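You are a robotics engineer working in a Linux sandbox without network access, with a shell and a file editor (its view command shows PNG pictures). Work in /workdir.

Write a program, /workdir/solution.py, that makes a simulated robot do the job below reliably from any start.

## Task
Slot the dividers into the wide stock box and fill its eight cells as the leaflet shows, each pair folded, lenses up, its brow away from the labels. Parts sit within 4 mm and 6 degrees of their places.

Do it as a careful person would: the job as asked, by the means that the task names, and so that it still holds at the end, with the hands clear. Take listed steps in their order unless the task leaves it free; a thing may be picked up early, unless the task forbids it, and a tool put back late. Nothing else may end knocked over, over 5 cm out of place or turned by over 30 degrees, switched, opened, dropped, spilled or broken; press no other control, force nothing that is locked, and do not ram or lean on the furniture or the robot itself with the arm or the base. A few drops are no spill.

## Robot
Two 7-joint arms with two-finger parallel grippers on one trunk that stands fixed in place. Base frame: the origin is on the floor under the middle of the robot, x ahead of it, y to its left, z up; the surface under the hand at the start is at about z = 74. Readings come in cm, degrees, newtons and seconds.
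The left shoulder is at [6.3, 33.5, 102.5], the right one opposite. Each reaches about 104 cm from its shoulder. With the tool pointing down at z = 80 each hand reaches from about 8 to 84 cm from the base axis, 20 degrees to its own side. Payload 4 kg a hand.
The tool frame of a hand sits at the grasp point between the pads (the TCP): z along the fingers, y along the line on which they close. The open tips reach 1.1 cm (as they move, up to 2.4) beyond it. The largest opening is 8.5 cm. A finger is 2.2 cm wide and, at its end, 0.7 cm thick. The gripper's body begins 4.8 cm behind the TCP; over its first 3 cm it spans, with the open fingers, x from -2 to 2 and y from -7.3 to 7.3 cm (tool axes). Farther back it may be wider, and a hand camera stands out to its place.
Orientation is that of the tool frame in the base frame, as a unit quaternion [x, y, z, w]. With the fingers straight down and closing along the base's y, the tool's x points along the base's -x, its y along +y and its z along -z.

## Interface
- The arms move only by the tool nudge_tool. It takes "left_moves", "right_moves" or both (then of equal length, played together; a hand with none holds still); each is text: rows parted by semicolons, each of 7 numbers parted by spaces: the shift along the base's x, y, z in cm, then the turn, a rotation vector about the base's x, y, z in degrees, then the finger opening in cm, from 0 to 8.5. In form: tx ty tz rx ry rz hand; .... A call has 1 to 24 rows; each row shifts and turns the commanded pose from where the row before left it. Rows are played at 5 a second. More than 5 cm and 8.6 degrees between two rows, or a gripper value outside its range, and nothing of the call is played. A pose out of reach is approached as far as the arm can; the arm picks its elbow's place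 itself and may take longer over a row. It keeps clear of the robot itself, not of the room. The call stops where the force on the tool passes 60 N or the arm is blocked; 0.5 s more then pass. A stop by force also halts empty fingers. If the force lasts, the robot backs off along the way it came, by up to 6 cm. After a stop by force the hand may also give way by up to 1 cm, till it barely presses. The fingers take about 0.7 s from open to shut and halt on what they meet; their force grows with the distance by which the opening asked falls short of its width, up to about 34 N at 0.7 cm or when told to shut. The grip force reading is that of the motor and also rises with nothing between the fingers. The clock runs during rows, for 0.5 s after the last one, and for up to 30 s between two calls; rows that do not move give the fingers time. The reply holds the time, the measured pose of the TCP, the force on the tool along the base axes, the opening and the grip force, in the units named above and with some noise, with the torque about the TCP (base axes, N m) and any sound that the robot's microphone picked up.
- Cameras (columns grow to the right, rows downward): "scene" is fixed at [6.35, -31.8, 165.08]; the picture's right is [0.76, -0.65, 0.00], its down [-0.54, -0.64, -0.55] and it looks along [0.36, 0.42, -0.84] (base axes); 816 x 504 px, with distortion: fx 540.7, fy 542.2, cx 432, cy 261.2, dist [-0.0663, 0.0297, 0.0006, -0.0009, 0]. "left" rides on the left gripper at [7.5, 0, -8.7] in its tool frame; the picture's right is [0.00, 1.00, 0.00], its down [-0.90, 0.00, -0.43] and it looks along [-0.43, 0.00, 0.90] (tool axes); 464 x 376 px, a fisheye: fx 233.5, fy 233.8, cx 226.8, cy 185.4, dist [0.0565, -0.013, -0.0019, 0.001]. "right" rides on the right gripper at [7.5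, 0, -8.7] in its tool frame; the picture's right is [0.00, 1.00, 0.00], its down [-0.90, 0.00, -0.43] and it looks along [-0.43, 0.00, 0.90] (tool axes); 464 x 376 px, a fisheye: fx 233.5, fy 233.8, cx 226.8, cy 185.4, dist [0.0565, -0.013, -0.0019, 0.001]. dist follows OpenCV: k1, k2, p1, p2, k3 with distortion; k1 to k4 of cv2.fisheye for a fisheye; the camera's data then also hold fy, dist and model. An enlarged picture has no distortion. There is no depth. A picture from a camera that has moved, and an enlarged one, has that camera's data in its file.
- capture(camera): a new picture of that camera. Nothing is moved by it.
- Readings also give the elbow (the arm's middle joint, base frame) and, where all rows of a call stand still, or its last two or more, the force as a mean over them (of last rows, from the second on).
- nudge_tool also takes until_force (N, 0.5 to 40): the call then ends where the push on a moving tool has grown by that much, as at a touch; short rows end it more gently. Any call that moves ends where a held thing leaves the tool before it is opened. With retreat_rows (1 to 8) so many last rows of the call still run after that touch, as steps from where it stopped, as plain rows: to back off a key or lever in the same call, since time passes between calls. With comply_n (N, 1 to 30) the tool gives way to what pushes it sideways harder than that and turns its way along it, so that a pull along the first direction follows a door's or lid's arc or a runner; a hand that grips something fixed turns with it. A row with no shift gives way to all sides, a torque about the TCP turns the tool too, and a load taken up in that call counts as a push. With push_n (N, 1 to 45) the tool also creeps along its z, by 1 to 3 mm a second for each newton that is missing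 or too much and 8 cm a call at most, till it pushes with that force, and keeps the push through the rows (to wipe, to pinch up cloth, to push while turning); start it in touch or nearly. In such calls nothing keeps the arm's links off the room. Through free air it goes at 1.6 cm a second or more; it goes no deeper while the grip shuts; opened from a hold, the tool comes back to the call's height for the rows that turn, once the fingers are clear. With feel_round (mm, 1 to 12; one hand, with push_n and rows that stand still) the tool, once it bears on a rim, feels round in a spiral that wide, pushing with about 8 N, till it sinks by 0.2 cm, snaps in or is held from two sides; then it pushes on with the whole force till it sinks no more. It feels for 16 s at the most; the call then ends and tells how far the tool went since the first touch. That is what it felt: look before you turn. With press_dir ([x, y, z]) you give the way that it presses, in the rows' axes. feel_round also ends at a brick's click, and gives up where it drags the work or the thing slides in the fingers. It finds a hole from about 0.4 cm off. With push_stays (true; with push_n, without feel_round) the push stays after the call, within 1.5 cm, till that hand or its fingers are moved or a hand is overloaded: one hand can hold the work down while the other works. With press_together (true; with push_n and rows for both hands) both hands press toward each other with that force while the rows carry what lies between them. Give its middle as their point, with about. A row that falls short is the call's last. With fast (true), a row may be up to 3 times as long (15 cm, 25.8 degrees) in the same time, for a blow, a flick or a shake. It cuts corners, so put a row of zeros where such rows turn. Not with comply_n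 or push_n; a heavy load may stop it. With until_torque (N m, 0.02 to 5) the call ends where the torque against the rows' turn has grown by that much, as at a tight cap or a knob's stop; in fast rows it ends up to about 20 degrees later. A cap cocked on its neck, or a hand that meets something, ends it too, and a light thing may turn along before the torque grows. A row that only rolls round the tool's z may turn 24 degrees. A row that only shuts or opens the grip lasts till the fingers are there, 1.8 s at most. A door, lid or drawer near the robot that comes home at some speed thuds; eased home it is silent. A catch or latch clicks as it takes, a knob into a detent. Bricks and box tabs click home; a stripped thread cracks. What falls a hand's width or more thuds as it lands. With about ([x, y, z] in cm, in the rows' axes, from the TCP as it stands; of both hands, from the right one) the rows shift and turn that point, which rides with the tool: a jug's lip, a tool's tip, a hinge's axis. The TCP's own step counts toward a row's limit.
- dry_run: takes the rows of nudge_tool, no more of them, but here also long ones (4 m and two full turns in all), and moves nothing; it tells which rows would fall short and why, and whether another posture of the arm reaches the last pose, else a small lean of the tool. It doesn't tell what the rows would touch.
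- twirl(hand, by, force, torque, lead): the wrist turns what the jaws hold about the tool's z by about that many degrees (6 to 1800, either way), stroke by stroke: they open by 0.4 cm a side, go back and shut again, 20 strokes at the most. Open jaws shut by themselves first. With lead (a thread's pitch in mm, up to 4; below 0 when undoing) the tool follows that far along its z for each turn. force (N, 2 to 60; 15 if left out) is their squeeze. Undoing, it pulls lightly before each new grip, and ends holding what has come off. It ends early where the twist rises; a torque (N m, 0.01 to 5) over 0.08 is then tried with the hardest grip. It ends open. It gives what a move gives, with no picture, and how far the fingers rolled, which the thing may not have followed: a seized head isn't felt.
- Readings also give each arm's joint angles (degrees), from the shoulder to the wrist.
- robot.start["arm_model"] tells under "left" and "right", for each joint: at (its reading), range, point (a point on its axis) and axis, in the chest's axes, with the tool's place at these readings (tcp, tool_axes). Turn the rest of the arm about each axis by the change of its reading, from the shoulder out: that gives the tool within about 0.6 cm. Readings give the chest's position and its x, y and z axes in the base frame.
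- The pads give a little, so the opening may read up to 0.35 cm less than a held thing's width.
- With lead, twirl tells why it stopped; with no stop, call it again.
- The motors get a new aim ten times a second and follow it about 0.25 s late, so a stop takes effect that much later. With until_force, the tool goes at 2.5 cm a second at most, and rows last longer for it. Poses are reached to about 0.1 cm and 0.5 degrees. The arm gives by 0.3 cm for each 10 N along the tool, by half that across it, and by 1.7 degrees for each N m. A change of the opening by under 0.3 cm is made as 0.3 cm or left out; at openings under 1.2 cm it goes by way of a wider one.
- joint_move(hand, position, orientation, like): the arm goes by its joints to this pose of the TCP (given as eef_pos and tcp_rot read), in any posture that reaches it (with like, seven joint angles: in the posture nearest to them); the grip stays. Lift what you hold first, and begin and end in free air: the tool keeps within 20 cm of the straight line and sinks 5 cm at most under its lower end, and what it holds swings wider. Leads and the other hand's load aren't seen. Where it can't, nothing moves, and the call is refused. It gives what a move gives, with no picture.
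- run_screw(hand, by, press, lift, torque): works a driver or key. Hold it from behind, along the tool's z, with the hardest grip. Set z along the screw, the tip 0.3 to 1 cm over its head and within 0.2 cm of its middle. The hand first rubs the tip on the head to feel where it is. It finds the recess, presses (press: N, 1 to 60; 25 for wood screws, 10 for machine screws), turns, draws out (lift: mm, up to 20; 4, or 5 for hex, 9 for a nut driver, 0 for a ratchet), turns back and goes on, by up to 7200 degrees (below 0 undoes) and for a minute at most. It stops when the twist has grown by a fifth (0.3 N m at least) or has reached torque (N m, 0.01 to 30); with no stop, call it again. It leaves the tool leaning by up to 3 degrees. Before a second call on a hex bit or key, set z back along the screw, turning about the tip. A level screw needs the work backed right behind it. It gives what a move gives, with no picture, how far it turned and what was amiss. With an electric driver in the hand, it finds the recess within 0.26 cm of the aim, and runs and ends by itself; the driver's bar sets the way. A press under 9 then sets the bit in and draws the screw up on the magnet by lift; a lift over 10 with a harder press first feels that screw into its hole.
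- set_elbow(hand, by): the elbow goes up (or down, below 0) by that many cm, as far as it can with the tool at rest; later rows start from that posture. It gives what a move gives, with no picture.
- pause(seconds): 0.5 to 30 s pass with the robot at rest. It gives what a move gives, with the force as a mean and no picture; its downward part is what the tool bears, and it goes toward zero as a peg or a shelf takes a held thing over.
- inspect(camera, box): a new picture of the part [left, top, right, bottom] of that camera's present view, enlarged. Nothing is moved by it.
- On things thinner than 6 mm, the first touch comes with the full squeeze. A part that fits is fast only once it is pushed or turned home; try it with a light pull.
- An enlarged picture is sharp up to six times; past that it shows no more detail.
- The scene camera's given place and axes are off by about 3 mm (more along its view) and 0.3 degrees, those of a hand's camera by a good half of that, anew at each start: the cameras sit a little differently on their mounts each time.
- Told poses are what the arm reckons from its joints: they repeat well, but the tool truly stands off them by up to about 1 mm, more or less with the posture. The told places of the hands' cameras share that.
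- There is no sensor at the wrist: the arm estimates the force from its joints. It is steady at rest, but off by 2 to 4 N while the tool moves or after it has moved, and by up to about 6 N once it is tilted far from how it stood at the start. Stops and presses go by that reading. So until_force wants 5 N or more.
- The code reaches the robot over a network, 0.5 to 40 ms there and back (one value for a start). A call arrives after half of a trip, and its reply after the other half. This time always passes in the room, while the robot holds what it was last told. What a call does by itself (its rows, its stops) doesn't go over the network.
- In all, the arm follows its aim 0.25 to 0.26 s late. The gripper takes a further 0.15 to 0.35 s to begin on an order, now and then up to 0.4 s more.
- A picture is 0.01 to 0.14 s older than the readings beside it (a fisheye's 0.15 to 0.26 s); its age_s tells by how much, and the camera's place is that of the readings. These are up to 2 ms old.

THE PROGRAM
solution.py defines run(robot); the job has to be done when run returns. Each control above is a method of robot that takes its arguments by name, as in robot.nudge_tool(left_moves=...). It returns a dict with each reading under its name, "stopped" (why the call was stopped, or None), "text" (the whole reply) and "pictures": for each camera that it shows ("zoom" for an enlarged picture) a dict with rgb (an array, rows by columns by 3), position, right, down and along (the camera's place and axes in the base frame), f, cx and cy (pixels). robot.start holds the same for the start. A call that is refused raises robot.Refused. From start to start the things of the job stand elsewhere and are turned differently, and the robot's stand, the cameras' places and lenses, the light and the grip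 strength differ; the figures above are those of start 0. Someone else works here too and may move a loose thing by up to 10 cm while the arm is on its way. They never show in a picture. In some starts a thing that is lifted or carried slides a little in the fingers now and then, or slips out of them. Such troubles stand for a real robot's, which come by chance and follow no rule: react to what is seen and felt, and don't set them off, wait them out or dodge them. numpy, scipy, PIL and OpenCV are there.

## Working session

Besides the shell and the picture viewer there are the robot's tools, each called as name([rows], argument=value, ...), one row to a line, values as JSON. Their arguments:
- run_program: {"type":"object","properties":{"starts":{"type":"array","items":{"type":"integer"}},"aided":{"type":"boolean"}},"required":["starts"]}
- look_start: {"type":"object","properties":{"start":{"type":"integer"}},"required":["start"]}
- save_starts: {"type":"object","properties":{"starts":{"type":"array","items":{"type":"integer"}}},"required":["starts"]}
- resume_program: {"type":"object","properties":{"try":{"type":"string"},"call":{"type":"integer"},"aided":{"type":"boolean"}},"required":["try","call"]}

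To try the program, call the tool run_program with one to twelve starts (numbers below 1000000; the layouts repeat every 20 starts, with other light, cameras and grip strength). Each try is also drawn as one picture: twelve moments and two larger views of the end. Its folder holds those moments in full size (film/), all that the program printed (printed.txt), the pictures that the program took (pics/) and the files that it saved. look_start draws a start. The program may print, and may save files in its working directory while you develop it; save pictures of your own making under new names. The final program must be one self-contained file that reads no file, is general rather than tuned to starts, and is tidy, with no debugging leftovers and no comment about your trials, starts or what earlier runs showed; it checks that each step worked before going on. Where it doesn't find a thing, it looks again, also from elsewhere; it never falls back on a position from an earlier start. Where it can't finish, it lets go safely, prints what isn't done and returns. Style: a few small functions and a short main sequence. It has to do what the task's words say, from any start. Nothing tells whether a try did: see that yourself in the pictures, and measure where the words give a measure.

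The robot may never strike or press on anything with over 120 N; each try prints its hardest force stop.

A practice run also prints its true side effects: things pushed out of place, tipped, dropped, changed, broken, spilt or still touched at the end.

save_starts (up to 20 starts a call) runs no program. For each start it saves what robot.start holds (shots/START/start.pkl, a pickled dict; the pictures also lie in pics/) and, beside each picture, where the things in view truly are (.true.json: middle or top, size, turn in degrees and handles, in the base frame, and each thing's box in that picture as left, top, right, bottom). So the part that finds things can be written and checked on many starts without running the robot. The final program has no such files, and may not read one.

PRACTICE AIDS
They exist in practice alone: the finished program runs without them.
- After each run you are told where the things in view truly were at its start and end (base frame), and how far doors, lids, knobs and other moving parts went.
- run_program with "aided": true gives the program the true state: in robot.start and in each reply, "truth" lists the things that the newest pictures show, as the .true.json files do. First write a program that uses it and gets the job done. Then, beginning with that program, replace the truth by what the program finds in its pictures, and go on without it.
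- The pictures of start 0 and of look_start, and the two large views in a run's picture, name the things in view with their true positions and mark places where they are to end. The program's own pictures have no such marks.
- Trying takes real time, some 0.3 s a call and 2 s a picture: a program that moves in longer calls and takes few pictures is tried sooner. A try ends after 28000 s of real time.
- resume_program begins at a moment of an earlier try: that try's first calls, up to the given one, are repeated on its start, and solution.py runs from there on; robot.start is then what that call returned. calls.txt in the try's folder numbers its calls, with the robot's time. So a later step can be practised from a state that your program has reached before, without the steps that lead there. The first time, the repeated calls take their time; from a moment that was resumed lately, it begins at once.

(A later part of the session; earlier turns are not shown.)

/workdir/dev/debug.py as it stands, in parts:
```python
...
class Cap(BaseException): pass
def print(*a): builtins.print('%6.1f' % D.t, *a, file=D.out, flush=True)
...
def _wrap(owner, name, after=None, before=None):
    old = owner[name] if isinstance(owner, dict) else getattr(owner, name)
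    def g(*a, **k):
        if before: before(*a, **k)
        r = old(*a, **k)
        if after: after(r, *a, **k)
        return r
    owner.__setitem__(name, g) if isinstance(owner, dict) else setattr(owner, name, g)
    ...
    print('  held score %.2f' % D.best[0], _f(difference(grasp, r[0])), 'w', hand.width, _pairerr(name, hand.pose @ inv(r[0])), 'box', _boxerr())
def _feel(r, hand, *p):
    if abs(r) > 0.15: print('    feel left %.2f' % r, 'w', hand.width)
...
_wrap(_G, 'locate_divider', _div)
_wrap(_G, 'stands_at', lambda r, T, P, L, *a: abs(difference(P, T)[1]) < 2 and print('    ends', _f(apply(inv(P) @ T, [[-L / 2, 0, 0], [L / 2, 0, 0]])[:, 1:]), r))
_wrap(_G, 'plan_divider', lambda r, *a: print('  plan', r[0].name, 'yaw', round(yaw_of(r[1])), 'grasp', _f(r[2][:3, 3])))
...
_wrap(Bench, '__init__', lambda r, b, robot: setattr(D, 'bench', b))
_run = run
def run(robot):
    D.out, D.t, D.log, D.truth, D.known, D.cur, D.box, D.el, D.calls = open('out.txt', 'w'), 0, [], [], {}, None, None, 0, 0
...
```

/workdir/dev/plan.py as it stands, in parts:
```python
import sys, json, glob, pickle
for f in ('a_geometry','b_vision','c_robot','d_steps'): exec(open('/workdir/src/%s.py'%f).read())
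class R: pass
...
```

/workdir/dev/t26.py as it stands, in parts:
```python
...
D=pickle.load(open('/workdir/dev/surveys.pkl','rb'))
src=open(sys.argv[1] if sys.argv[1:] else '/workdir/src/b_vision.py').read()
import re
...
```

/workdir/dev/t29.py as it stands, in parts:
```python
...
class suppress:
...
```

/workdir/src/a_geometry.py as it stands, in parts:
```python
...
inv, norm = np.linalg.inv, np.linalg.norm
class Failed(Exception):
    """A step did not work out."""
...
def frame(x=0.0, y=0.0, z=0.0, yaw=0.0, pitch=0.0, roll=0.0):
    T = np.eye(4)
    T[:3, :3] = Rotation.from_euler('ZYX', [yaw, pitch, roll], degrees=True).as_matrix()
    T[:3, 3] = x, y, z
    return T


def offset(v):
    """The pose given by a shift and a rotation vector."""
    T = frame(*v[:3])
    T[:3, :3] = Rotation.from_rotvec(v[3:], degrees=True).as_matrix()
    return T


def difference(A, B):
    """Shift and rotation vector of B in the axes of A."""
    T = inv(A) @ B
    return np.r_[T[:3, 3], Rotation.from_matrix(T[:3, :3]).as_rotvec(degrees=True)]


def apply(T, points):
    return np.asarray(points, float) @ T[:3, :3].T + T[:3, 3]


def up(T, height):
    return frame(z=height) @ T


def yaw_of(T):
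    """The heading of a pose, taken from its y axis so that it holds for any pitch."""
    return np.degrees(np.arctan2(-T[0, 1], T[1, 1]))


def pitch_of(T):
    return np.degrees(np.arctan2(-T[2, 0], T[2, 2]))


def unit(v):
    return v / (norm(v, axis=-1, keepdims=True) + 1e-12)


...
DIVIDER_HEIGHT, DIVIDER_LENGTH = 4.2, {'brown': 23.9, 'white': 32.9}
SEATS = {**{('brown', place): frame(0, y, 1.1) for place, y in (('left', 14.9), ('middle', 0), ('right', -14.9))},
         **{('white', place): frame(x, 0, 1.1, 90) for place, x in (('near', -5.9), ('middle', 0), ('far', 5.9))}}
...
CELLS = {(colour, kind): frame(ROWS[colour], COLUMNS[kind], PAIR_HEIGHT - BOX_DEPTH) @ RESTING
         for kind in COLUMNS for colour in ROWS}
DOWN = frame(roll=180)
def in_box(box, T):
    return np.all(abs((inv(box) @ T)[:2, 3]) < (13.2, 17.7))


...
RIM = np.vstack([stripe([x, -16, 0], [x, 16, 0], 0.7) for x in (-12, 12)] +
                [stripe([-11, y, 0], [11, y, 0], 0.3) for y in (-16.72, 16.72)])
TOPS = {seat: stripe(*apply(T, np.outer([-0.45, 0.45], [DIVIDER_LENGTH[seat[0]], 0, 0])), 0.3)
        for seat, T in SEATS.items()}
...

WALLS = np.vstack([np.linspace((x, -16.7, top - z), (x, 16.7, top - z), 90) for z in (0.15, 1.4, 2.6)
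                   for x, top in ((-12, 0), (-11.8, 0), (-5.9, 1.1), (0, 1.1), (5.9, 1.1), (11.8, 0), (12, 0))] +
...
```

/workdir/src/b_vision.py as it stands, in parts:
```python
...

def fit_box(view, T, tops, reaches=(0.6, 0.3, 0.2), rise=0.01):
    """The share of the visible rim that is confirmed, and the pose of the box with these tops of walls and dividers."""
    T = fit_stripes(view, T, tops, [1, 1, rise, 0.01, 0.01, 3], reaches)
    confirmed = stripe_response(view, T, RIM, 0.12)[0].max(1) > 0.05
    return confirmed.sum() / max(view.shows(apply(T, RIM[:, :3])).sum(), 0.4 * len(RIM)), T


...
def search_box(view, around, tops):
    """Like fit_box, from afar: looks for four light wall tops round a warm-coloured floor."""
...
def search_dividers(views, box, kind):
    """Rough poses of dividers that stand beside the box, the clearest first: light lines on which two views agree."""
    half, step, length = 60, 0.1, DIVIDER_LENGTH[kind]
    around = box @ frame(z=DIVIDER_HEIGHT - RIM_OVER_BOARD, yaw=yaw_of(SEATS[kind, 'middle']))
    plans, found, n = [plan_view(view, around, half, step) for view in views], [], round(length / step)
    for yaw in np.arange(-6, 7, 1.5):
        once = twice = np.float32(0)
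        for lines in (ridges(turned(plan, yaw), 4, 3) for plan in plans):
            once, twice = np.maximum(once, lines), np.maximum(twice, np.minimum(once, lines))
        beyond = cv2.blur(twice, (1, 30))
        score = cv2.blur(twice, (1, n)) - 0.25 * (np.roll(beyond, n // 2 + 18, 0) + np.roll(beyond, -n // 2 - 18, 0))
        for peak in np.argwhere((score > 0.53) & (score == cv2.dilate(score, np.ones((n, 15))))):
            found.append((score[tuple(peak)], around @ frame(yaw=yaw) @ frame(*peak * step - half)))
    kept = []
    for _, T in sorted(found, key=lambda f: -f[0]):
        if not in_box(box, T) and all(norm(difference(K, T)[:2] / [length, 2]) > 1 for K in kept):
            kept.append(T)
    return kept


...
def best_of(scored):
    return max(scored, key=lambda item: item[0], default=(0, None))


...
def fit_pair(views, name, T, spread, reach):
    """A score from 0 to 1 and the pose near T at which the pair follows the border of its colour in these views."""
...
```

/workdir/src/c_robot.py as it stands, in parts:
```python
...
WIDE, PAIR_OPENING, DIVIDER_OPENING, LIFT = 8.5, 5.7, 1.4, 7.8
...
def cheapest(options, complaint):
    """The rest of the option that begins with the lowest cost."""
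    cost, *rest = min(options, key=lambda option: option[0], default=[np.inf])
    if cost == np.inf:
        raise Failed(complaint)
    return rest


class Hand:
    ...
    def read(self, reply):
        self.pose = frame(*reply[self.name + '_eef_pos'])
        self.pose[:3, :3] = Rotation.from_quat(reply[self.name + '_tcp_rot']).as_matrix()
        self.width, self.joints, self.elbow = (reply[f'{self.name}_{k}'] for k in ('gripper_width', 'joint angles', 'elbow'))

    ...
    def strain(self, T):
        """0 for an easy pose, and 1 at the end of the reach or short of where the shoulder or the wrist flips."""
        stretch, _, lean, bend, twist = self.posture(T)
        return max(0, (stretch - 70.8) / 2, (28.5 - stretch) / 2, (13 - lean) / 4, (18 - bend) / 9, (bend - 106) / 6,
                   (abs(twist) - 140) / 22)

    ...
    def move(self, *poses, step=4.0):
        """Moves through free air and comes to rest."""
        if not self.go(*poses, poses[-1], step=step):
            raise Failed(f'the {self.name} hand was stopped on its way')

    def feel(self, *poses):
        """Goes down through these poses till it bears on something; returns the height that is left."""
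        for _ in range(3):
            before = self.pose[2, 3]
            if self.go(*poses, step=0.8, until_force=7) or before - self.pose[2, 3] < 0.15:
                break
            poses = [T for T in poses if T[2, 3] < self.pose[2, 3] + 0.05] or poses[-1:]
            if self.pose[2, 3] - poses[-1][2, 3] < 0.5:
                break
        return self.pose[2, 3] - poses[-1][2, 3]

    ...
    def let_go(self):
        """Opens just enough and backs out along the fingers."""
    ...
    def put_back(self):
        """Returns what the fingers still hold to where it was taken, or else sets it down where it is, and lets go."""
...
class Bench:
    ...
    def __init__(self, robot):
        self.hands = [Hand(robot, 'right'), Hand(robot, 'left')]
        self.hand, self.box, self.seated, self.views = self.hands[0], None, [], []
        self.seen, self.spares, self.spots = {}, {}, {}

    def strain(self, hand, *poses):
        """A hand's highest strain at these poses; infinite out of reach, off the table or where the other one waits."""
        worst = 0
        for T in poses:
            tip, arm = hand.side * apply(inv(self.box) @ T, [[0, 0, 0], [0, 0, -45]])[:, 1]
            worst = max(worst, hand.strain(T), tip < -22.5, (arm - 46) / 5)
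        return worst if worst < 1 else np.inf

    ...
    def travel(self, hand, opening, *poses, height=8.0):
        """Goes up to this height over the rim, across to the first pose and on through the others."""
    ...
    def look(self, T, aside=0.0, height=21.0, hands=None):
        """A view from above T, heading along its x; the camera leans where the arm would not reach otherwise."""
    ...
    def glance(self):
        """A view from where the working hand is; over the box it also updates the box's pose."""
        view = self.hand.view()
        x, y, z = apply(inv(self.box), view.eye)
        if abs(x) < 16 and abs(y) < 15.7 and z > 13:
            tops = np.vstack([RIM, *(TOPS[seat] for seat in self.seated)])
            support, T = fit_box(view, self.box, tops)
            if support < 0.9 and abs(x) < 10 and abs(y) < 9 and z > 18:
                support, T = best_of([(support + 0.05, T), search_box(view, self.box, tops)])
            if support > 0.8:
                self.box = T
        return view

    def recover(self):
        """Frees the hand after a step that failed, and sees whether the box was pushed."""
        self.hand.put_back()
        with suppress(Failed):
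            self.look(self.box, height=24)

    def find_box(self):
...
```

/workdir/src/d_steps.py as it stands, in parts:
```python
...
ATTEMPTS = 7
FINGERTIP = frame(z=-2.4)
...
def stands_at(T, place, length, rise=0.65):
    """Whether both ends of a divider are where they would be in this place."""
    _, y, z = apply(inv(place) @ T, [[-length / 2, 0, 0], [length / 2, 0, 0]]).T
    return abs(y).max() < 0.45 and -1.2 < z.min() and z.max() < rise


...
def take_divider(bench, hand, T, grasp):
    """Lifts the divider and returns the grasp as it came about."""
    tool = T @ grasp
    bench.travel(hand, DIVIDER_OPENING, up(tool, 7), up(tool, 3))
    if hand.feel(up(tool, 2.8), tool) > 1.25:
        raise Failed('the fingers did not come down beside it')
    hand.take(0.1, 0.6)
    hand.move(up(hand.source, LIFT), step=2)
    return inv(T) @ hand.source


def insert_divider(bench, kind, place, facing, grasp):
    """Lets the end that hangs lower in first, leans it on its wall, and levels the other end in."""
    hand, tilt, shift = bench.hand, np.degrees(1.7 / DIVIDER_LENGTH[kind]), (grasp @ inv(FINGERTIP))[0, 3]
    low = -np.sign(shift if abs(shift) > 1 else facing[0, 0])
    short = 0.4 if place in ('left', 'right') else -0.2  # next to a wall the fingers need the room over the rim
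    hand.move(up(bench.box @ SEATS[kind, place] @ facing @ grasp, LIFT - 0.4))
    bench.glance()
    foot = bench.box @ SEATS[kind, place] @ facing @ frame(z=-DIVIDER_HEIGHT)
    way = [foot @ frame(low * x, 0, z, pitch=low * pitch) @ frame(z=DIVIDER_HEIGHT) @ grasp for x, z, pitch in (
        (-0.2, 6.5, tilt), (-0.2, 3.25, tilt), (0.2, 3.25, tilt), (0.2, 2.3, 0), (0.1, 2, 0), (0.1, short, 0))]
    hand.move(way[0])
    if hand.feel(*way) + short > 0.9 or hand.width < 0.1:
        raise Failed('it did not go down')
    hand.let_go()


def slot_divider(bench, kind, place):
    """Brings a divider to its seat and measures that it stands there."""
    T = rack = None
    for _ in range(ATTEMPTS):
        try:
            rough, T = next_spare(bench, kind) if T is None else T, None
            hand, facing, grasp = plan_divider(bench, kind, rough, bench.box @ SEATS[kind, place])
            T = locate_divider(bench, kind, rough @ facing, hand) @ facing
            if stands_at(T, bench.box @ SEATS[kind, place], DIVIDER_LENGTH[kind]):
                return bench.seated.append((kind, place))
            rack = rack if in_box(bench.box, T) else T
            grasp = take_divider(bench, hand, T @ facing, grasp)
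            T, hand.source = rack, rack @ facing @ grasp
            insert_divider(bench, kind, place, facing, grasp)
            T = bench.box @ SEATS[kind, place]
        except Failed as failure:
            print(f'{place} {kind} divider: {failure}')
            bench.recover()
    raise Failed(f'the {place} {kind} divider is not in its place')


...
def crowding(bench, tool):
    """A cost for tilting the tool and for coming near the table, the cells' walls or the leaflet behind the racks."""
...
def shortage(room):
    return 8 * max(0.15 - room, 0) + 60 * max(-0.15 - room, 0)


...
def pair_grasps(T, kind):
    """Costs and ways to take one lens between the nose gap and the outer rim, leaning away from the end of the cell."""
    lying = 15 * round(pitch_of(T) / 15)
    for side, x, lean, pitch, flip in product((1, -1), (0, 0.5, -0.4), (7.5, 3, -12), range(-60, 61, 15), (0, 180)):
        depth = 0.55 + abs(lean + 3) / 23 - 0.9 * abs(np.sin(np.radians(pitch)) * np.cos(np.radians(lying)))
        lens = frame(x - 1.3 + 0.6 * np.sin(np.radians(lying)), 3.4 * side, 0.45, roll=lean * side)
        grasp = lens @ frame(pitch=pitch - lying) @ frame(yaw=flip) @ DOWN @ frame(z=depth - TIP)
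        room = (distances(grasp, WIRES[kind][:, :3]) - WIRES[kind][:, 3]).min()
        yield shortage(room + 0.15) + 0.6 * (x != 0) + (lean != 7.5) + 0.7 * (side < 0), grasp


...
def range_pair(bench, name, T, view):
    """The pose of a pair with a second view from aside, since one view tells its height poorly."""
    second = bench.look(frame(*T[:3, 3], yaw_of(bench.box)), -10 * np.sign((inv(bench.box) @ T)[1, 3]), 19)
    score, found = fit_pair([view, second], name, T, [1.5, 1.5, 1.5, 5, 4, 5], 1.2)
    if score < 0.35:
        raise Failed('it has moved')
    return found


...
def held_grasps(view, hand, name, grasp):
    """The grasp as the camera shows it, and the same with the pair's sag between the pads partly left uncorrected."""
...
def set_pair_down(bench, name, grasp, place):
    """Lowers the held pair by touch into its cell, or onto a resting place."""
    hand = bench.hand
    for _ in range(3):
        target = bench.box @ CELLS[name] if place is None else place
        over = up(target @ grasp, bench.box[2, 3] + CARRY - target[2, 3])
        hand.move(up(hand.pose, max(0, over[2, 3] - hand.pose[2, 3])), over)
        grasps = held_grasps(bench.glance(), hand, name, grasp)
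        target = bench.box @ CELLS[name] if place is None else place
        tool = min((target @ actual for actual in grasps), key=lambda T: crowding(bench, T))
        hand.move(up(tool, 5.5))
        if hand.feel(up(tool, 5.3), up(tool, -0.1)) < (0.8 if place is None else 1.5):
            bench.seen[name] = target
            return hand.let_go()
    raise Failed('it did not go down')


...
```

View /tmp/m.png

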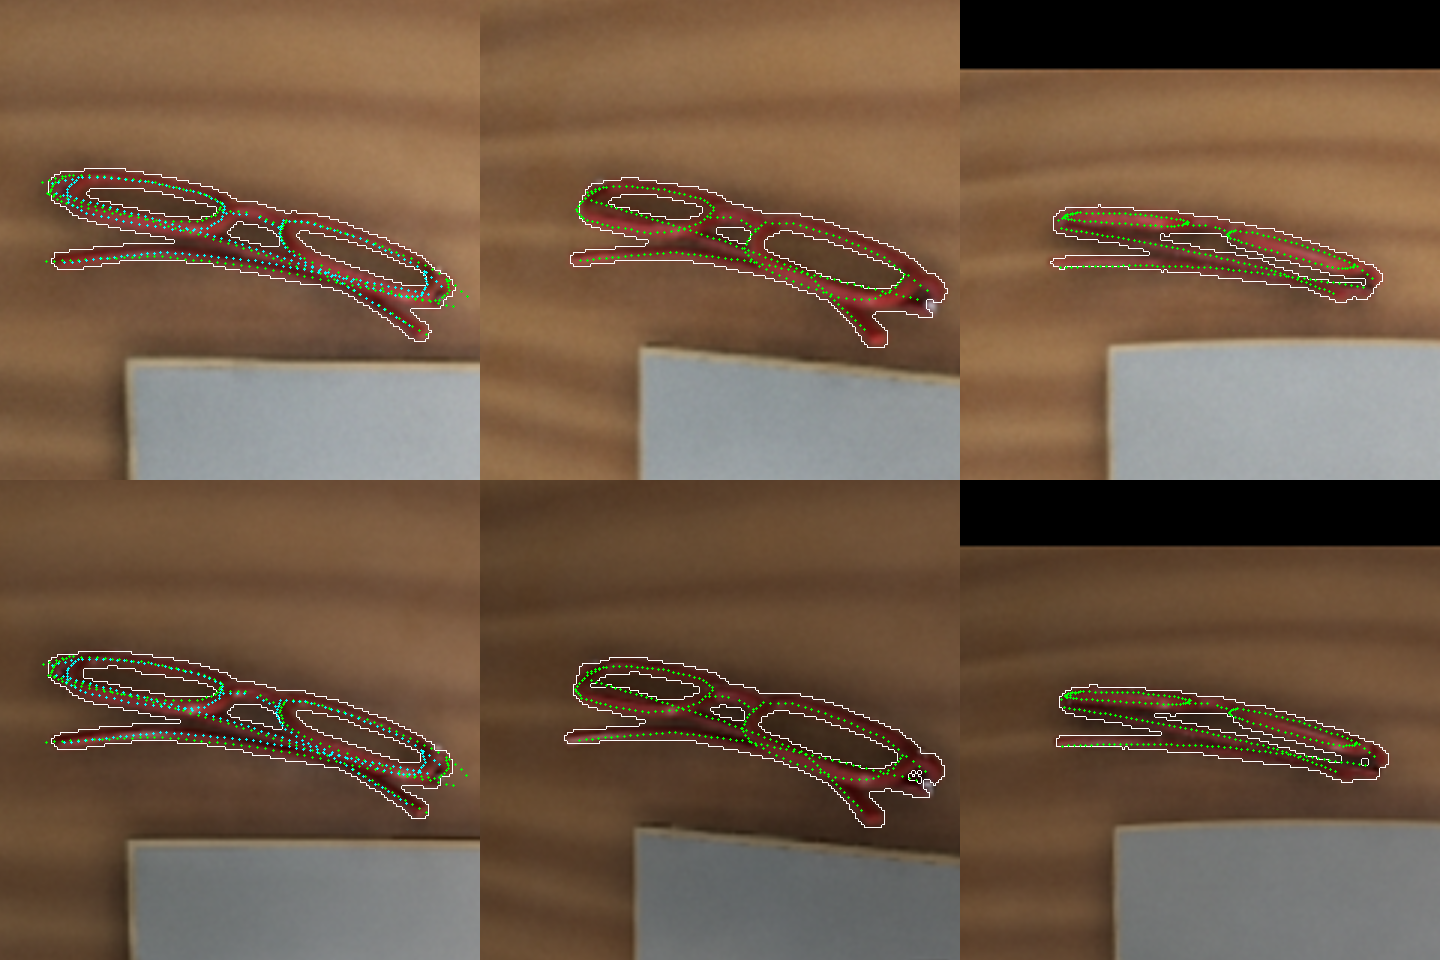

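```bash
cd /workdir; cp -r src dev/src_019; python - <<'E'
import re
def sub(f,a,b,n=1):
    s=open(f).read(); assert s.count(a)>=1,(f,a); assert n!=1 or s.count(a)==1,(f,a,s.count(a)); open(f,'w').write(s.replace(a,b))
A,B,C,D=['/workdir/src/%s.py'%x for x in ('a_geometry','b_vision','c_robot','d_steps')]
sub(A,"< (13.2, 17.7))","< (13, 19.5))")
sub(A,"for z in (0.15, 1.4, 2.6)","for z in (0.15, 1.4, 2.6, 3.6)",2)
sub(B,"reaches=(0.6, 0.3, 0.2), rise=0.01)","reaches=(0.6, 0.3, 0.2), rise=0.1)")
sub(B,"half, step, length = 60, 0.1, DIVIDER_LENGTH[kind]","half, step, length, least = 60, 0.1, DIVIDER_LENGTH[kind], 0.35 if kind == 'brown' else 0.6")
sub(B,"(score > 0.53)","(score > least)")
sub(B,"""        if not in_box(box, T) and all(norm(difference(K, T)[:2] / [length, 2]) > 1 for K in kept):
""","""        beside = not any(in_box(box, T @ frame(x)) for x in (-length / 4, length / 4))
        if beside and all(norm(difference(K, T)[:2] / [length, 2]) > 1 for K in kept):
""")
sub(C,"    def feel(self, *poses):","    def feel(self, *poses, force=7):")
sub(C,"step=0.8, until_force=7)","step=0.8, until_force=force)")
sub(C,"""        self.seen, self.spares, self.spots = {}, {}, {}
""","""        self.seen, self.spares, self.spots, self.support = {}, {}, {}, 1
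""")
sub(C,"""        view = self.hand.view()
        x, y, z = apply(inv(self.box), view.eye)
        if abs(x) < 16 and abs(y) < 15.7 and z > 13:
            tops = np.vstack([RIM, *(TOPS[seat] for seat in self.seated)])
            support, T = fit_box(view, self.box, tops)
            if support < 0.9 and abs(x) < 10 and abs(y) < 9 and z > 18:
                support, T = best_of([(support + 0.05, T), search_box(view, self.box, tops)])
            if support > 0.8:
                self.box = T
        return view

    def recover(self):
        \"\"\"Frees the hand after a step that failed, and sees whether the box was pushed.\"\"\"
        self.hand.put_back()
        with suppress(Failed):
            self.look(self.box, height=24)
""","""        view, self.support = self.hand.view(), 1
        x, y, z = apply(inv(self.box), view.eye)
        if abs(x) < 16 and abs(y) < 15.7 and z > 13:
            tops = np.vstack([RIM, *(TOPS[seat] for seat in self.seated)])
            self.support, T = fit_box(view, self.box, tops)
            if self.support < 0.9 and abs(x) < 10 and abs(y) < 9 and z > 18:
                self.support, T = best_of([(self.support + 0.05, T), search_box(view, self.box, tops)])
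            if self.support > 0.8:
                self.box = T
        return view

    def aim(self):
        \"\"\"A glance before something is lowered, which must not go into a box that has moved away.\"\"\"
        view = self.glance()
        if self.support < 0.55:
            raise Failed('the box is not where it was')
        return view

    def recover(self):
        \"\"\"Frees the hand after a step that failed, and finds the box again.\"\"\"
        self.hand.put_back()
        for x, y in ((0, 0), (5, -6), (5, 6), (-4, 0)):
            with suppress(Failed):
                self.look(self.box @ frame(x, y), height=24)
                if self.support > 0.8:
                    return
        raise Failed('the box is not to be seen')
""")
sub(D,"""    hand.move(up(hand.source, LIFT), step=2)
    return inv(T) @ hand.source
""","""    hand.move(up(hand.source, LIFT), step=2)
    return grasp @ offset(difference(tool, hand.source) * [1, 0, 1, 0, 1, 0])  # the pads centre and square it
""")
sub(D,'''    """Lets the end that hangs lower in first, leans it on its wall, and levels the other end in."""''','''    """Lets one end in first, leans it on its wall and levels the other end in; tells whether it entered."""''')
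sub(D,"""    bench.glance()
    foot""","""    bench.aim()
    foot""")
sub(D,"""    if hand.feel(*way) + short > 0.9 or hand.width < 0.1:
        raise Failed('it did not go down')
    hand.let_go()
""","""    return hand.feel(*way) + short < 1.9 and hand.width > 0.1


def press_divider(bench, kind, T, seat):
    \"\"\"Presses a divider that hangs in its seat down with shut fingers, where it stands highest.\"\"\"
    x, options = np.clip(-6 * pitch_of(inv(seat) @ T), -9, 9) * DIVIDER_LENGTH[kind] / 24, []
    for hand, yaw, pitch in product(bench.hands, (0, 180), (5, 20, 35)):
        tool = seat @ frame(x, 0, np.sin(np.radians(pitch)) - 0.2, yaw, -pitch) @ DOWN @ FINGERTIP
        options.append((pitch / 30 + (hand is not bench.hand) + bench.strain(hand, tool, up(tool, LIFT)), hand, tool))
    hand, tool = cheapest(options, 'no hand can press it down')
    bench.travel(hand, 0, up(tool, LIFT), up(tool, 4.5))
    hand.feel(up(tool, 4.3), tool, force=15)
""")
sub(D,"""    T = rack = None
    for _ in range(ATTEMPTS):
""","""    T, rack, presses, length = None, None, 0, DIVIDER_LENGTH[kind]
    for _ in range(ATTEMPTS):
""")
sub(D,"""            if stands_at(T, bench.box @ SEATS[kind, place], DIVIDER_LENGTH[kind]):
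                return bench.seated.append((kind, place))
            rack = rack if in_box(bench.box, T) else T
            grasp = take_divider(bench, hand, T @ facing, grasp)
            T, hand.source = rack, rack @ facing @ grasp
            insert_divider(bench, kind, place, facing, grasp)
            T = bench.box @ SEATS[kind, place]
""","""            seat = bench.box @ SEATS[kind, place]
            if stands_at(T, seat, length):
                return bench.seated.append((kind, place))
            if stands_at(T, seat, length, rise=3.6) and (presses := presses + 1) % 3:
                press_divider(bench, kind, T, seat)
            else:
                rack = rack if in_box(bench.box, T) else T
                grasp = take_divider(bench, hand, T @ facing, grasp)
                if not insert_divider(bench, kind, place, facing, grasp):
                    T, hand.source = rack, rack @ facing @ grasp
                    raise Failed('it did not go down')
                hand.let_go()
            T = bench.box @ SEATS[kind, place]
""")
sub(D,"""        depth = 0.55 + abs(lean + 3) / 23 - 0.9 * abs(np.sin(np.radians(pitch)) * np.cos(np.radians(lying)))
        lens = frame(x - 1.3 + 0.6 * np.sin(np.radians(lying)), 3.4 * side, 0.45, roll=lean * side)
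""","""        depth = 0.55 + abs(lean + 3) / 23 - 0.9 * abs(np.sin(np.radians(pitch)) * flat)
        lens = frame(x - 1.3 + 0.6 * upright, 3.4 * side, 0.45, roll=lean * side)
""")
sub(D,"""    lying = 15 * round(pitch_of(T) / 15)
""","""    lying = 15 * round(pitch_of(T) / 15)
    flat, upright = np.cos(np.radians(lying)), np.sin(np.radians(lying))
""")
sub(D,"""        yield shortage(room + 0.15) + 0.6 * (x != 0) + (lean != 7.5) + 0.7 * (side < 0), grasp""",
"""        unusual = 0.6 * (x != 0) + 3 * max(-x * upright, 0) + (lean != 7.5) + 0.7 * (side < 0)
        yield shortage(room + 0.15) + unusual, grasp""")
sub(D,'''    """The pose of a pair with a second view from aside, since one view tells its height poorly."""
    second = bench.look(frame(*T[:3, 3], yaw_of(bench.box)), -10 * np.sign((inv(bench.box) @ T)[1, 3]), 19)
    score, found = fit_pair([view, second], name, T, [1.5, 1.5, 1.5, 5, 4, 5], 1.2)
''','''    """The pose of a pair with more views from aside, since one view tells its height poorly."""
    spot = frame(*T[:3, 3], yaw_of(bench.box))
    views = [view, bench.look(spot, -10 * np.sign((inv(bench.box) @ T)[1, 3]), 19)]
    if abs(T[2, 2]) < 0.8:
        views.append(bench.look(spot @ frame(-10), height=20))
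    starts = [frame(*unit(T[:3, 3] - view.eye) * farther) @ T for farther in (0, 1.5)]
    score, found = best_of(fit_pair(views, name, start, [1.5, 1.5, 1.5, 5, 4, 5], 1.2) for start in starts)
''')
sub(D,"""        grasps = held_grasps(bench.glance(), hand, name, grasp)
        target = bench.box @ CELLS[name] if place is None else place
        tool = min((target @ actual for actual in grasps), key=lambda T: crowding(bench, T))
""","""        grasps = held_grasps(bench.aim(), hand, name, grasp)
        target = bench.box @ CELLS[name] if place is None else place
        tools = [(6 * abs(x), target @ frame(x) @ actual) for x in np.arange(-3, 4) * 0.12 for actual in grasps]
        tool, = cheapest([(cost + crowding(bench, T), T) for cost, T in tools], 'the fingers find no room')
""")
E
grep -n "best_of\|_best" dev/debug.py; sed -n '/def slot_divider/,/^# ---/p' src/d_steps.py
```

```text
19:                tag = [f.name for f in traceback.extract_stack() if f.name not in ('f', 'view', 'glance', 'look', 'g', '<genexpr>', 'best_of')][-1]
67:def _best(r, *a): D.best = r
86:_wrap(_G, 'best_of', _best)
def slot_divider(bench, kind, place):
    """Brings a divider to its seat and measures that it stands there."""
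    T, rack, presses, length = None, None, 0, DIVIDER_LENGTH[kind]
    for _ in range(ATTEMPTS):
        try:
            rough, T = next_spare(bench, kind) if T is None else T, None
            hand, facing, grasp = plan_divider(bench, kind, rough, bench.box @ SEATS[kind, place])
            T = locate_divider(bench, kind, rough @ facing, hand) @ facing
            seat = bench.box @ SEATS[kind, place]
            if stands_at(T, seat, length):
                return bench.seated.append((kind, place))
            if stands_at(T, seat, length, rise=3.6) and (presses := presses + 1) % 3:
                press_divider(bench, kind, T, seat)
            else:
                rack = rack if in_box(bench.box, T) else T
                grasp = take_divider(bench, hand, T @ facing, grasp)
                if not insert_divider(bench, kind, place, facing, grasp):
                    T, hand.source = rack, rack @ facing @ grasp
                    raise Failed('it did not go down')
                hand.let_go()
            T = bench.box @ SEATS[kind, place]
        except Failed as failure:
            print(f'{place} {kind} divider: {failure}')
            bench.recover()
    raise Failed(f'the {place} {kind} divider is not in its place')


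# ---------------------------------------------------------------- the glasses
```

```bash
cd /workdir; python - <<'E'
s=open('dev/debug.py').read()
s=s.replace("('f', 'view', 'glance',","('f', 'aim', 'view', 'glance',")
s=s.replace("_run = run\n","_wrap(_G, 'press_divider', lambda r, *a: print('  pressed'))\n#FAULT\n_run = run\n")
open('dev/debug.py','w').write(s)
E
cat > dev/fault_aim.py <<'E'
D.hit = set()
def _spoil(r, b):
    if 'divider' in D.cur and D.cur not in D.hit:
        D.hit.add(D.cur); k = len(D.hit); s = 1 if int(b.box[0, 3] * 10) % 2 else -1
        e = [(0, -0.25, 0.8 * s), (0, 0.3 * s, 0.7), (0.25 * s, 0.2, -0.9), (0.35 * s, 0, 0.4), (0, 0.45 * s, 0), (-0.2 * s, -0.3 * s, 0.6)][k - 1]
        b.box = b.box @ frame(e[0], e[1], 0, e[2]); print('  SPOIL', e)
_wrap(Bench, 'aim', _spoil)
def _stop(*a): raise Cap()
_wrap(_G, 'fill_cell', before=_stop)
E
cat > dev/build.sh <<'E'
#!/bin/bash
cd /workdir
cat src/a_geometry.py src/b_vision.py src/c_robot.py src/d_steps.py > solution.py
[ "$1" = debug ] && sed "/^#FAULT/r dev/${2:-none}.py" dev/debug.py >> solution.py
python -m pyflakes solution.py 2>/dev/null; python -c "import ast;ast.parse(open('/workdir/solution.py').read())"; wc -l solution.py
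E
dev/build.sh debug fault_aim; tail -25 solution.py | head -14
```

```text
1177 solution.py
_wrap(Bench, 'calibrate', lambda r, b, h: print('calibrated', _f(b.box[:3, 3]), '%.1f' % yaw_of(b.box), _boxerr()))
_wrap(Bench, 'survey', lambda r, b: print('survey', len(b.views)))
_wrap(Bench, '__init__', lambda r, b, robot: setattr(D, 'bench', b))
_wrap(_G, 'press_divider', lambda r, *a: print('  pressed'))
#FAULT
D.hit = set()
def _spoil(r, b):
    if 'divider' in D.cur and D.cur not in D.hit:
        D.hit.add(D.cur); k = len(D.hit); s = 1 if int(b.box[0, 3] * 10) % 2 else -1
        e = [(0, -0.25, 0.8 * s), (0, 0.3 * s, 0.7), (0.25 * s, 0.2, -0.9), (0.35 * s, 0, 0.4), (0, 0.45 * s, 0), (-0.2 * s, -0.3 * s, 0.6)][k - 1]
        b.box = b.box @ frame(e[0], e[1], 0, e[2]); print('  SPOIL', e)
_wrap(Bench, 'aim', _spoil)
def _stop(*a): raise Cap()
_wrap(_G, 'fill_cell', before=_stop)
```

run_program(starts=[71,62,65,74], aided=true)

```text
start 71: the program ran to its end; ended at 64 s after 41 calls; force stops 0; side effects: none; picture: runs/020_start71/film.png
truly, at the start (base frame, cm): brown divider middle [58.0, -24.7, 77.0], turned 0.0 degrees; white divider middle [70.1, 13.7, 77.0], turned -90.0 degrees; brown divider middle [58.0, -28.2, 77.0], turned 0.0 degrees; white divider middle [73.2, 13.7, 77.0], turned -90.0 degrees; brown divider middle [58.0, -31.7, 77.0], turned 0.0 degrees; white divider middle [76.3, 13.7, 77.0], turned -90.0 degrees; red sunglasses middle [72.3, -13.1, 76.2], turned -94.0 degrees; yellow sunglasses middle [47.4, 40.5, 76.2], turned -94.0 degrees; green sunglasses middle [55.7, -13.1, 76.2], turned -96.0 degrees; blue sunglasses middle [64.0, 40.5, 76.2], turned -96.0 degrees; red reading glasses middle [82.7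, 38.0, 75.3], turned 11.0 degrees; yellow reading glasses middle [64.1, -13.1, 76.2], turned -88.0 degrees; green reading glasses middle [55.8, 40.5, 76.2], turned -88.0 degrees; blue reading glasses middle [47.5, -13.1, 76.2], turned -85.0 degrees; right temple arm middle [47.9, -12.5, 75.7], turned to 87.6 degrees (shut 88.0, open 0.0); left temple arm middle [48.0, -13.5, 75.1], turned to 85.0 degrees (shut 85.0, open 0.0)
truly, at the end (base frame, cm): brown divider middle [58.0, -24.7, 77.0], turned 0.0 degrees; white divider middle [70.1, 13.7, 77.0], turned -90.0 degrees; brown divider middle [58.0, -28.2, 77.0], turned 0.0 degrees; white divider middle [73.2, 13.7, 77.0], turned -90.0 degrees; brown divider middle [58.0, -31.7, 77.0], turned 0.0 degrees; white divider middle [76.3, 13.7, 77.0], turned -90.0 degrees; red sunglasses middle [72.3, -13.1, 76.2], turned -94.0 degrees; yellow sunglasses middle [47.4, 40.5, 76.2], turned -94.0 degrees; green sunglasses middle [55.7, -13.1, 76.2], turned -96.0 degrees; blue sunglasses middle [64.0, 40.5, 76.2], turned -96.0 degrees; red reading glasses middle [82.7, 38.0, 75.3], turned 11.0 degrees; yellow reading glasses middle [64.1, -13.1, 76.2], turned -88.0 degrees; green reading glasses middle [55.8, 40.5, 76.2], turned -88.0 degrees; blue reading glasses middle [47.5, -13.1, 76.2], turned -85.0 degrees; left temple arm middle [56.5, -13.6, 75.1], turned to 85.0 degrees (shut 85.0, open 0.0); right temple arm middle [56.6, -12.6, 75.7], turned to 87.6 degrees (shut 88.0, open 0.0)
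truly, parts that move: right temple arm turns from 88 (shut) to 0 (open) degrees: 87.6 at the start, 87.6 to 87.6 on the way, 87.6 at the end; left temple arm turns from 85 (shut) to 0 (open) degrees: 85 at the start, 85 to 85 on the way, 85 at the end; right temple arm turns from 88 (shut) to 0 (open) degrees: 87.6 at the start, 87.6 to 87.6 on the way, 87.6 at the end; right temple arm turns from 88 (shut) to 0 (open) degrees: 87.6 at the start, 87.6 to 87.6 on the way, 87.6 at the end; right temple arm turns from 88 (shut) to 0 (open) degrees: 87.6 at the start, 87.6 to 87.6 on the way, 87.6 at the end; right temple arm turns from 88 (shut) to 0 (open) degrees: 87.6 at the start, 87.6 to 87.6 on the way, 87.6 at the end; left temple arm turns from 85 (shut) to 0 (open) degrees: 85 at the start, 85 to 85 on the way, 85 at the end; left temple arm turns from 85 (shut) to 0 (open) degrees: 85 at the start, 85 to 85 on the way, 85 at the end

start 62: the program ran to its end; ended at 64 s after 41 calls; force stops 0; side effects: none; picture: runs/020_start62/film.png
truly, at the start (base frame, cm): brown divider middle [38.0, -34.7, 77.0], turned 0.0 degrees; white divider middle [50.1, 3.7, 77.0], turned -90.0 degrees; brown divider middle [38.0, -38.2, 77.0], turned 0.0 degrees; white divider middle [53.2, 3.7, 77.0], turned -90.0 degrees; brown divider middle [38.0, -41.7, 77.0], turned 0.0 degrees; white divider middle [56.3, 3.7, 77.0], turned -90.0 degrees; red sunglasses middle [52.3, -23.1, 76.2], turned -94.0 degrees; yellow sunglasses middle [27.4, 30.5, 76.2], turned -94.0 degrees; green sunglasses middle [35.7, -23.1, 76.2], turned -96.0 degrees; blue sunglasses middle [44.0, 30.5, 76.2], turned -96.0 degrees; red reading glasses middle [52.4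, 30.5, 76.2], turned -85.0 degrees; yellow reading glasses middle [44.1, -23.1, 76.2], turned -88.0 degrees; green reading glasses middle [35.8, 30.5, 76.2], turned -88.0 degrees; blue reading glasses middle [27.5, -23.1, 76.2], turned -85.0 degrees; right temple arm middle [44.6, -22.5, 75.7], turned to 87.6 degrees (shut 88.0, open 0.0); left temple arm middle [44.6, -23.5, 75.1], turned to 85.0 degrees (shut 85.0, open 0.0)
truly, at the end (base frame, cm): brown divider middle [38.0, -34.7, 77.0], turned 0.0 degrees; white divider middle [50.1, 3.7, 77.0], turned -90.0 degrees; brown divider middle [38.0, -38.2, 77.0], turned 0.0 degrees; white divider middle [53.2, 3.7, 77.0], turned -90.0 degrees; brown divider middle [38.0, -41.7, 77.0], turned 0.0 degrees; white divider middle [56.3, 3.7, 77.0], turned -90.0 degrees; red sunglasses middle [52.3, -23.1, 76.2], turned -94.0 degrees; yellow sunglasses middle [27.4, 30.5, 76.2], turned -94.0 degrees; green sunglasses middle [35.7, -23.1, 76.2], turned -96.0 degrees; blue sunglasses middle [44.0, 30.5, 76.2], turned -96.0 degrees; red reading glasses middle [52.4, 30.5, 76.2], turned -85.0 degrees; yellow reading glasses middle [44.1, -23.1, 76.2], turned -88.0 degrees; green reading glasses middle [35.8, 30.5, 76.2], turned -88.0 degrees; blue reading glasses middle [27.5, -23.1, 76.2], turned -85.0 degrees; left temple arm middle [36.5, -23.6, 75.1], turned to 85.0 degrees (shut 85.0, open 0.0); right temple arm middle [36.6, -22.6, 75.7], turned to 87.6 degrees (shut 88.0, open 0.0)
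truly, parts that move: right temple arm turns from 88 (shut) to 0 (open) degrees: 87.6 at the start, 87.6 to 87.6 on the way, 87.6 at the end; left temple arm turns from 85 (shut) to 0 (open) degrees: 85 at the start, 85 to 85 on the way, 85 at the end; right temple arm turns from 88 (shut) to 0 (open) degrees: 87.6 at the start, 87.6 to 87.6 on the way, 87.6 at the end; right temple arm turns from 88 (shut) to 0 (open) degrees: 87.6 at the start, 87.6 to 87.6 on the way, 87.6 at the end; right temple arm turns from 88 (shut) to 0 (open) degrees: 87.6 at the start, 87.6 to 87.6 on the way, 87.6 at the end; right temple arm turns from 88 (shut) to 0 (open) degrees: 87.6 at the start, 87.6 to 87.6 on the way, 87.6 at the end; right temple arm turns from 88 (shut) to 0 (open) degrees: 87.6 at the start, 87.6 to 87.6 on the way, 87.6 at the end; left temple arm turns from 85 (shut) to 0 (open) degrees: 85 at the start, 85 to 85 on the way, 85 at the end

start 65: the program ran to its end; ended at 64 s after 41 calls; force stops 0; side effects: none; picture: runs/020_start65/film.png
truly, at the start (base frame, cm): brown divider middle [53.0, -44.7, 77.0], turned 0.0 degrees; white divider middle [65.1, -6.3, 77.0], turned -90.0 degrees; brown divider middle [53.0, -48.2, 77.0], turned 0.0 degrees; white divider middle [68.2, -6.3, 77.0], turned -90.0 degrees; brown divider middle [53.0, -51.7, 77.0], turned 0.0 degrees; white divider middle [71.3, -6.3, 77.0], turned -90.0 degrees; red sunglasses middle [67.3, -33.1, 76.2], turned -94.0 degrees; yellow sunglasses middle [42.4, 20.5, 76.2], turned -94.0 degrees; green sunglasses middle [50.7, -33.1, 76.2], turned -96.0 degrees; blue sunglasses middle [59.0, 20.5, 76.2], turned -96.0 degrees; red reading glasses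 middle [67.4, 20.5, 76.2], turned -85.0 degrees; yellow reading glasses middle [59.1, -33.1, 76.2], turned -88.0 degrees; green reading glasses middle [50.8, 20.5, 76.2], turned -88.0 degrees; blue reading glasses middle [42.5, -33.1, 76.2], turned -85.0 degrees; right temple arm middle [42.9, -32.5, 75.7], turned to 87.6 degrees (shut 88.0, open 0.0); right temple arm middle [51.6, -32.6, 75.7], turned to 87.6 degrees (shut 88.0, open 0.0)
truly, at the end (base frame, cm): brown divider middle [53.0, -44.7, 77.0], turned 0.0 degrees; white divider middle [65.1, -6.3, 77.0], turned -90.0 degrees; brown divider middle [53.0, -48.2, 77.0], turned 0.0 degrees; white divider middle [68.2, -6.3, 77.0], turned -90.0 degrees; brown divider middle [53.0, -51.7, 77.0], turned 0.0 degrees; white divider middle [71.3, -6.3, 77.0], turned -90.0 degrees; red sunglasses middle [67.3, -33.1, 76.2], turned -94.0 degrees; yellow sunglasses middle [42.4, 20.5, 76.2], turned -94.0 degrees; green sunglasses middle [50.7, -33.1, 76.2], turned -96.0 degrees; blue sunglasses middle [59.0, 20.5, 76.2], turned -96.0 degrees; red reading glasses middle [67.4, 20.5, 76.2], turned -85.0 degrees; yellow reading glasses middle [59.1, -33.1, 76.2], turned -88.0 degrees; green reading glasses middle [50.8, 20.5, 76.2], turned -88.0 degrees; blue reading glasses middle [42.5, -33.1, 76.2], turned -85.0 degrees; left temple arm middle [51.5, -33.6, 75.1], turned to 85.0 degrees (shut 85.0, open 0.0); right temple arm middle [51.6, -32.6, 75.7], turned to 87.6 degrees (shut 88.0, open 0.0)
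truly, parts that move: right temple arm turns from 88 (shut) to 0 (open) degrees: 87.6 at the start, 87.6 to 87.6 on the way, 87.6 at the end; right temple arm turns from 88 (shut) to 0 (open) degrees: 87.6 at the start, 87.6 to 87.6 on the way, 87.6 at the end; right temple arm turns from 88 (shut) to 0 (open) degrees: 87.6 at the start, 87.6 to 87.6 on the way, 87.6 at the end; left temple arm turns from 85 (shut) to 0 (open) degrees: 85 at the start, 85 to 85 on the way, 85 at the end; right temple arm turns from 88 (shut) to 0 (open) degrees: 87.6 at the start, 87.6 to 87.6 on the way, 87.6 at the end; right temple arm turns from 88 (shut) to 0 (open) degrees: 87.6 at the start, 87.6 to 87.6 on the way, 87.6 at the end; right temple arm turns from 88 (shut) to 0 (open) degrees: 87.6 at the start, 87.6 to 87.6 on the way, 87.6 at the end; right temple arm turns from 88 (shut) to 0 (open) degrees: 87.6 at the start, 87.6 to 87.6 on the way, 87.6 at the end

start 74: the program ran to its end; ended at 67 s after 41 calls; force stops 0; side effects: none; picture: runs/020_start74/film.png
truly, at the start (base frame, cm): brown divider middle [38.0, -34.7, 77.0], turned 0.0 degrees; white divider middle [50.1, 3.7, 77.0], turned -90.0 degrees; brown divider middle [38.0, -38.2, 77.0], turned 0.0 degrees; white divider middle [53.2, 3.7, 77.0], turned -90.0 degrees; brown divider middle [38.0, -41.7, 77.0], turned 0.0 degrees; white divider middle [56.3, 3.7, 77.0], turned -90.0 degrees; red sunglasses middle [52.3, -23.1, 76.2], turned -94.0 degrees; yellow sunglasses middle [27.4, 30.5, 76.2], turned -94.0 degrees; green sunglasses middle [35.7, -23.1, 76.2], turned -96.0 degrees; blue sunglasses middle [44.0, 30.5, 76.2], turned -96.0 degrees; red reading glasses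 middle [52.4, 30.5, 76.2], turned -85.0 degrees; yellow reading glasses middle [44.1, -23.1, 76.2], turned -88.0 degrees; green reading glasses middle [35.8, 30.5, 76.2], turned -88.0 degrees; blue reading glasses middle [27.5, -23.1, 76.2], turned -85.0 degrees; right temple arm middle [52.8, 31.1, 75.7], turned to 87.6 degrees (shut 88.0, open 0.0); left temple arm middle [52.9, 30.1, 75.1], turned to 85.0 degrees (shut 85.0, open 0.0)
truly, at the end (base frame, cm): brown divider middle [38.0, -34.7, 77.0], turned 0.0 degrees; white divider middle [50.1, 3.7, 77.0], turned -90.0 degrees; brown divider middle [38.0, -38.2, 77.0], turned 0.0 degrees; white divider middle [53.2, 3.7, 77.0], turned -90.0 degrees; brown divider middle [38.0, -41.7, 77.0], turned 0.0 degrees; white divider middle [56.3, 3.7, 77.0], turned -90.0 degrees; red sunglasses middle [52.3, -23.1, 76.2], turned -94.0 degrees; yellow sunglasses middle [27.4, 30.5, 76.2], turned -94.0 degrees; green sunglasses middle [35.7, -23.1, 76.2], turned -96.0 degrees; blue sunglasses middle [44.0, 30.5, 76.2], turned -96.0 degrees; red reading glasses middle [52.4, 30.5, 76.2], turned -85.0 degrees; yellow reading glasses middle [44.1, -23.1, 76.2], turned -88.0 degrees; green reading glasses middle [35.8, 30.5, 76.2], turned -88.0 degrees; blue reading glasses middle [27.5, -23.1, 76.2], turned -85.0 degrees; left temple arm middle [36.5, -23.6, 75.1], turned to 85.0 degrees (shut 85.0, open 0.0); right temple arm middle [36.6, -22.6, 75.7], turned to 87.6 degrees (shut 88.0, open 0.0)
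truly, parts that move: right temple arm turns from 88 (shut) to 0 (open) degrees: 87.6 at the start, 87.6 to 87.6 on the way, 87.6 at the end; left temple arm turns from 85 (shut) to 0 (open) degrees: 85 at the start, 85 to 85 on the way, 85 at the end; right temple arm turns from 88 (shut) to 0 (open) degrees: 87.6 at the start, 87.6 to 87.6 on the way, 87.6 at the end; right temple arm turns from 88 (shut) to 0 (open) degrees: 87.6 at the start, 87.6 to 87.6 on the way, 87.6 at the end; right temple arm turns from 88 (shut) to 0 (open) degrees: 87.6 at the start, 87.6 to 87.6 on the way, 87.6 at the end; left temple arm turns from 85 (shut) to 0 (open) degrees: 85 at the start, 85 to 85 on the way, 85 at the end; left temple arm turns from 85 (shut) to 0 (open) degrees: 85 at the start, 85 to 85 on the way, 85 at the end
```

```bash
cd /workdir; tail -22 runs/020_start71/out.txt | cut -c1-150
```

```text
  64.4   divider at [2.57 -38.61 0.70] yaw -0.4 pitch -0.0 from rough [-1.63 -0.01 0.00] err [-0.15 0.06 0.19] true top 79.1 tilt 0 box 
  64.4 Traceback (most recent call last):
  File "solution.py", line 1172, in run
    try: _run(_Robot(robot))
         ~~~~^^^^^^^^^^^^^^^
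  File "solution.py", line 1054, in run
    do_job(bench)
    ~~~~~~^^^^^^^
  File "solution.py", line 1042, in do_job
    slot_divider(bench, kind, place)
    ~~~~~~~~~~~~^^^^^^^^^^^^^^^^^^^^
  File "solution.py", line 1111, in g
    r = old(*a, **k)
  File "solution.py", line 811, in slot_divider
    if stands_at(T, seat, length, rise=3.6) and (presses := presses + 1) % 3:
       ~~~~~~~~~^^^^^^^^^^^^^^^^^^^^^^^^^^^
  File "solution.py", line 1112, in g
    if after: after(r, *a, **k)
              ~~~~~^^^^^^^^^^^^
TypeError: <lambda>() got an unexpected keyword argument 'rise'

  64.4 real 82 cpu 6 calls 41 pics 18 elbow 31
```

```bash
cd /workdir; sed -i "s/lambda r, T, P, L, \*a: abs/lambda r, T, P, L, *a, **k: abs/; s/def _feel(r, hand, \*p):/def _feel(r, hand, *p, **k):/" dev/debug.py; dev/build.sh debug fault_aim
```

```text
1177 solution.py
```

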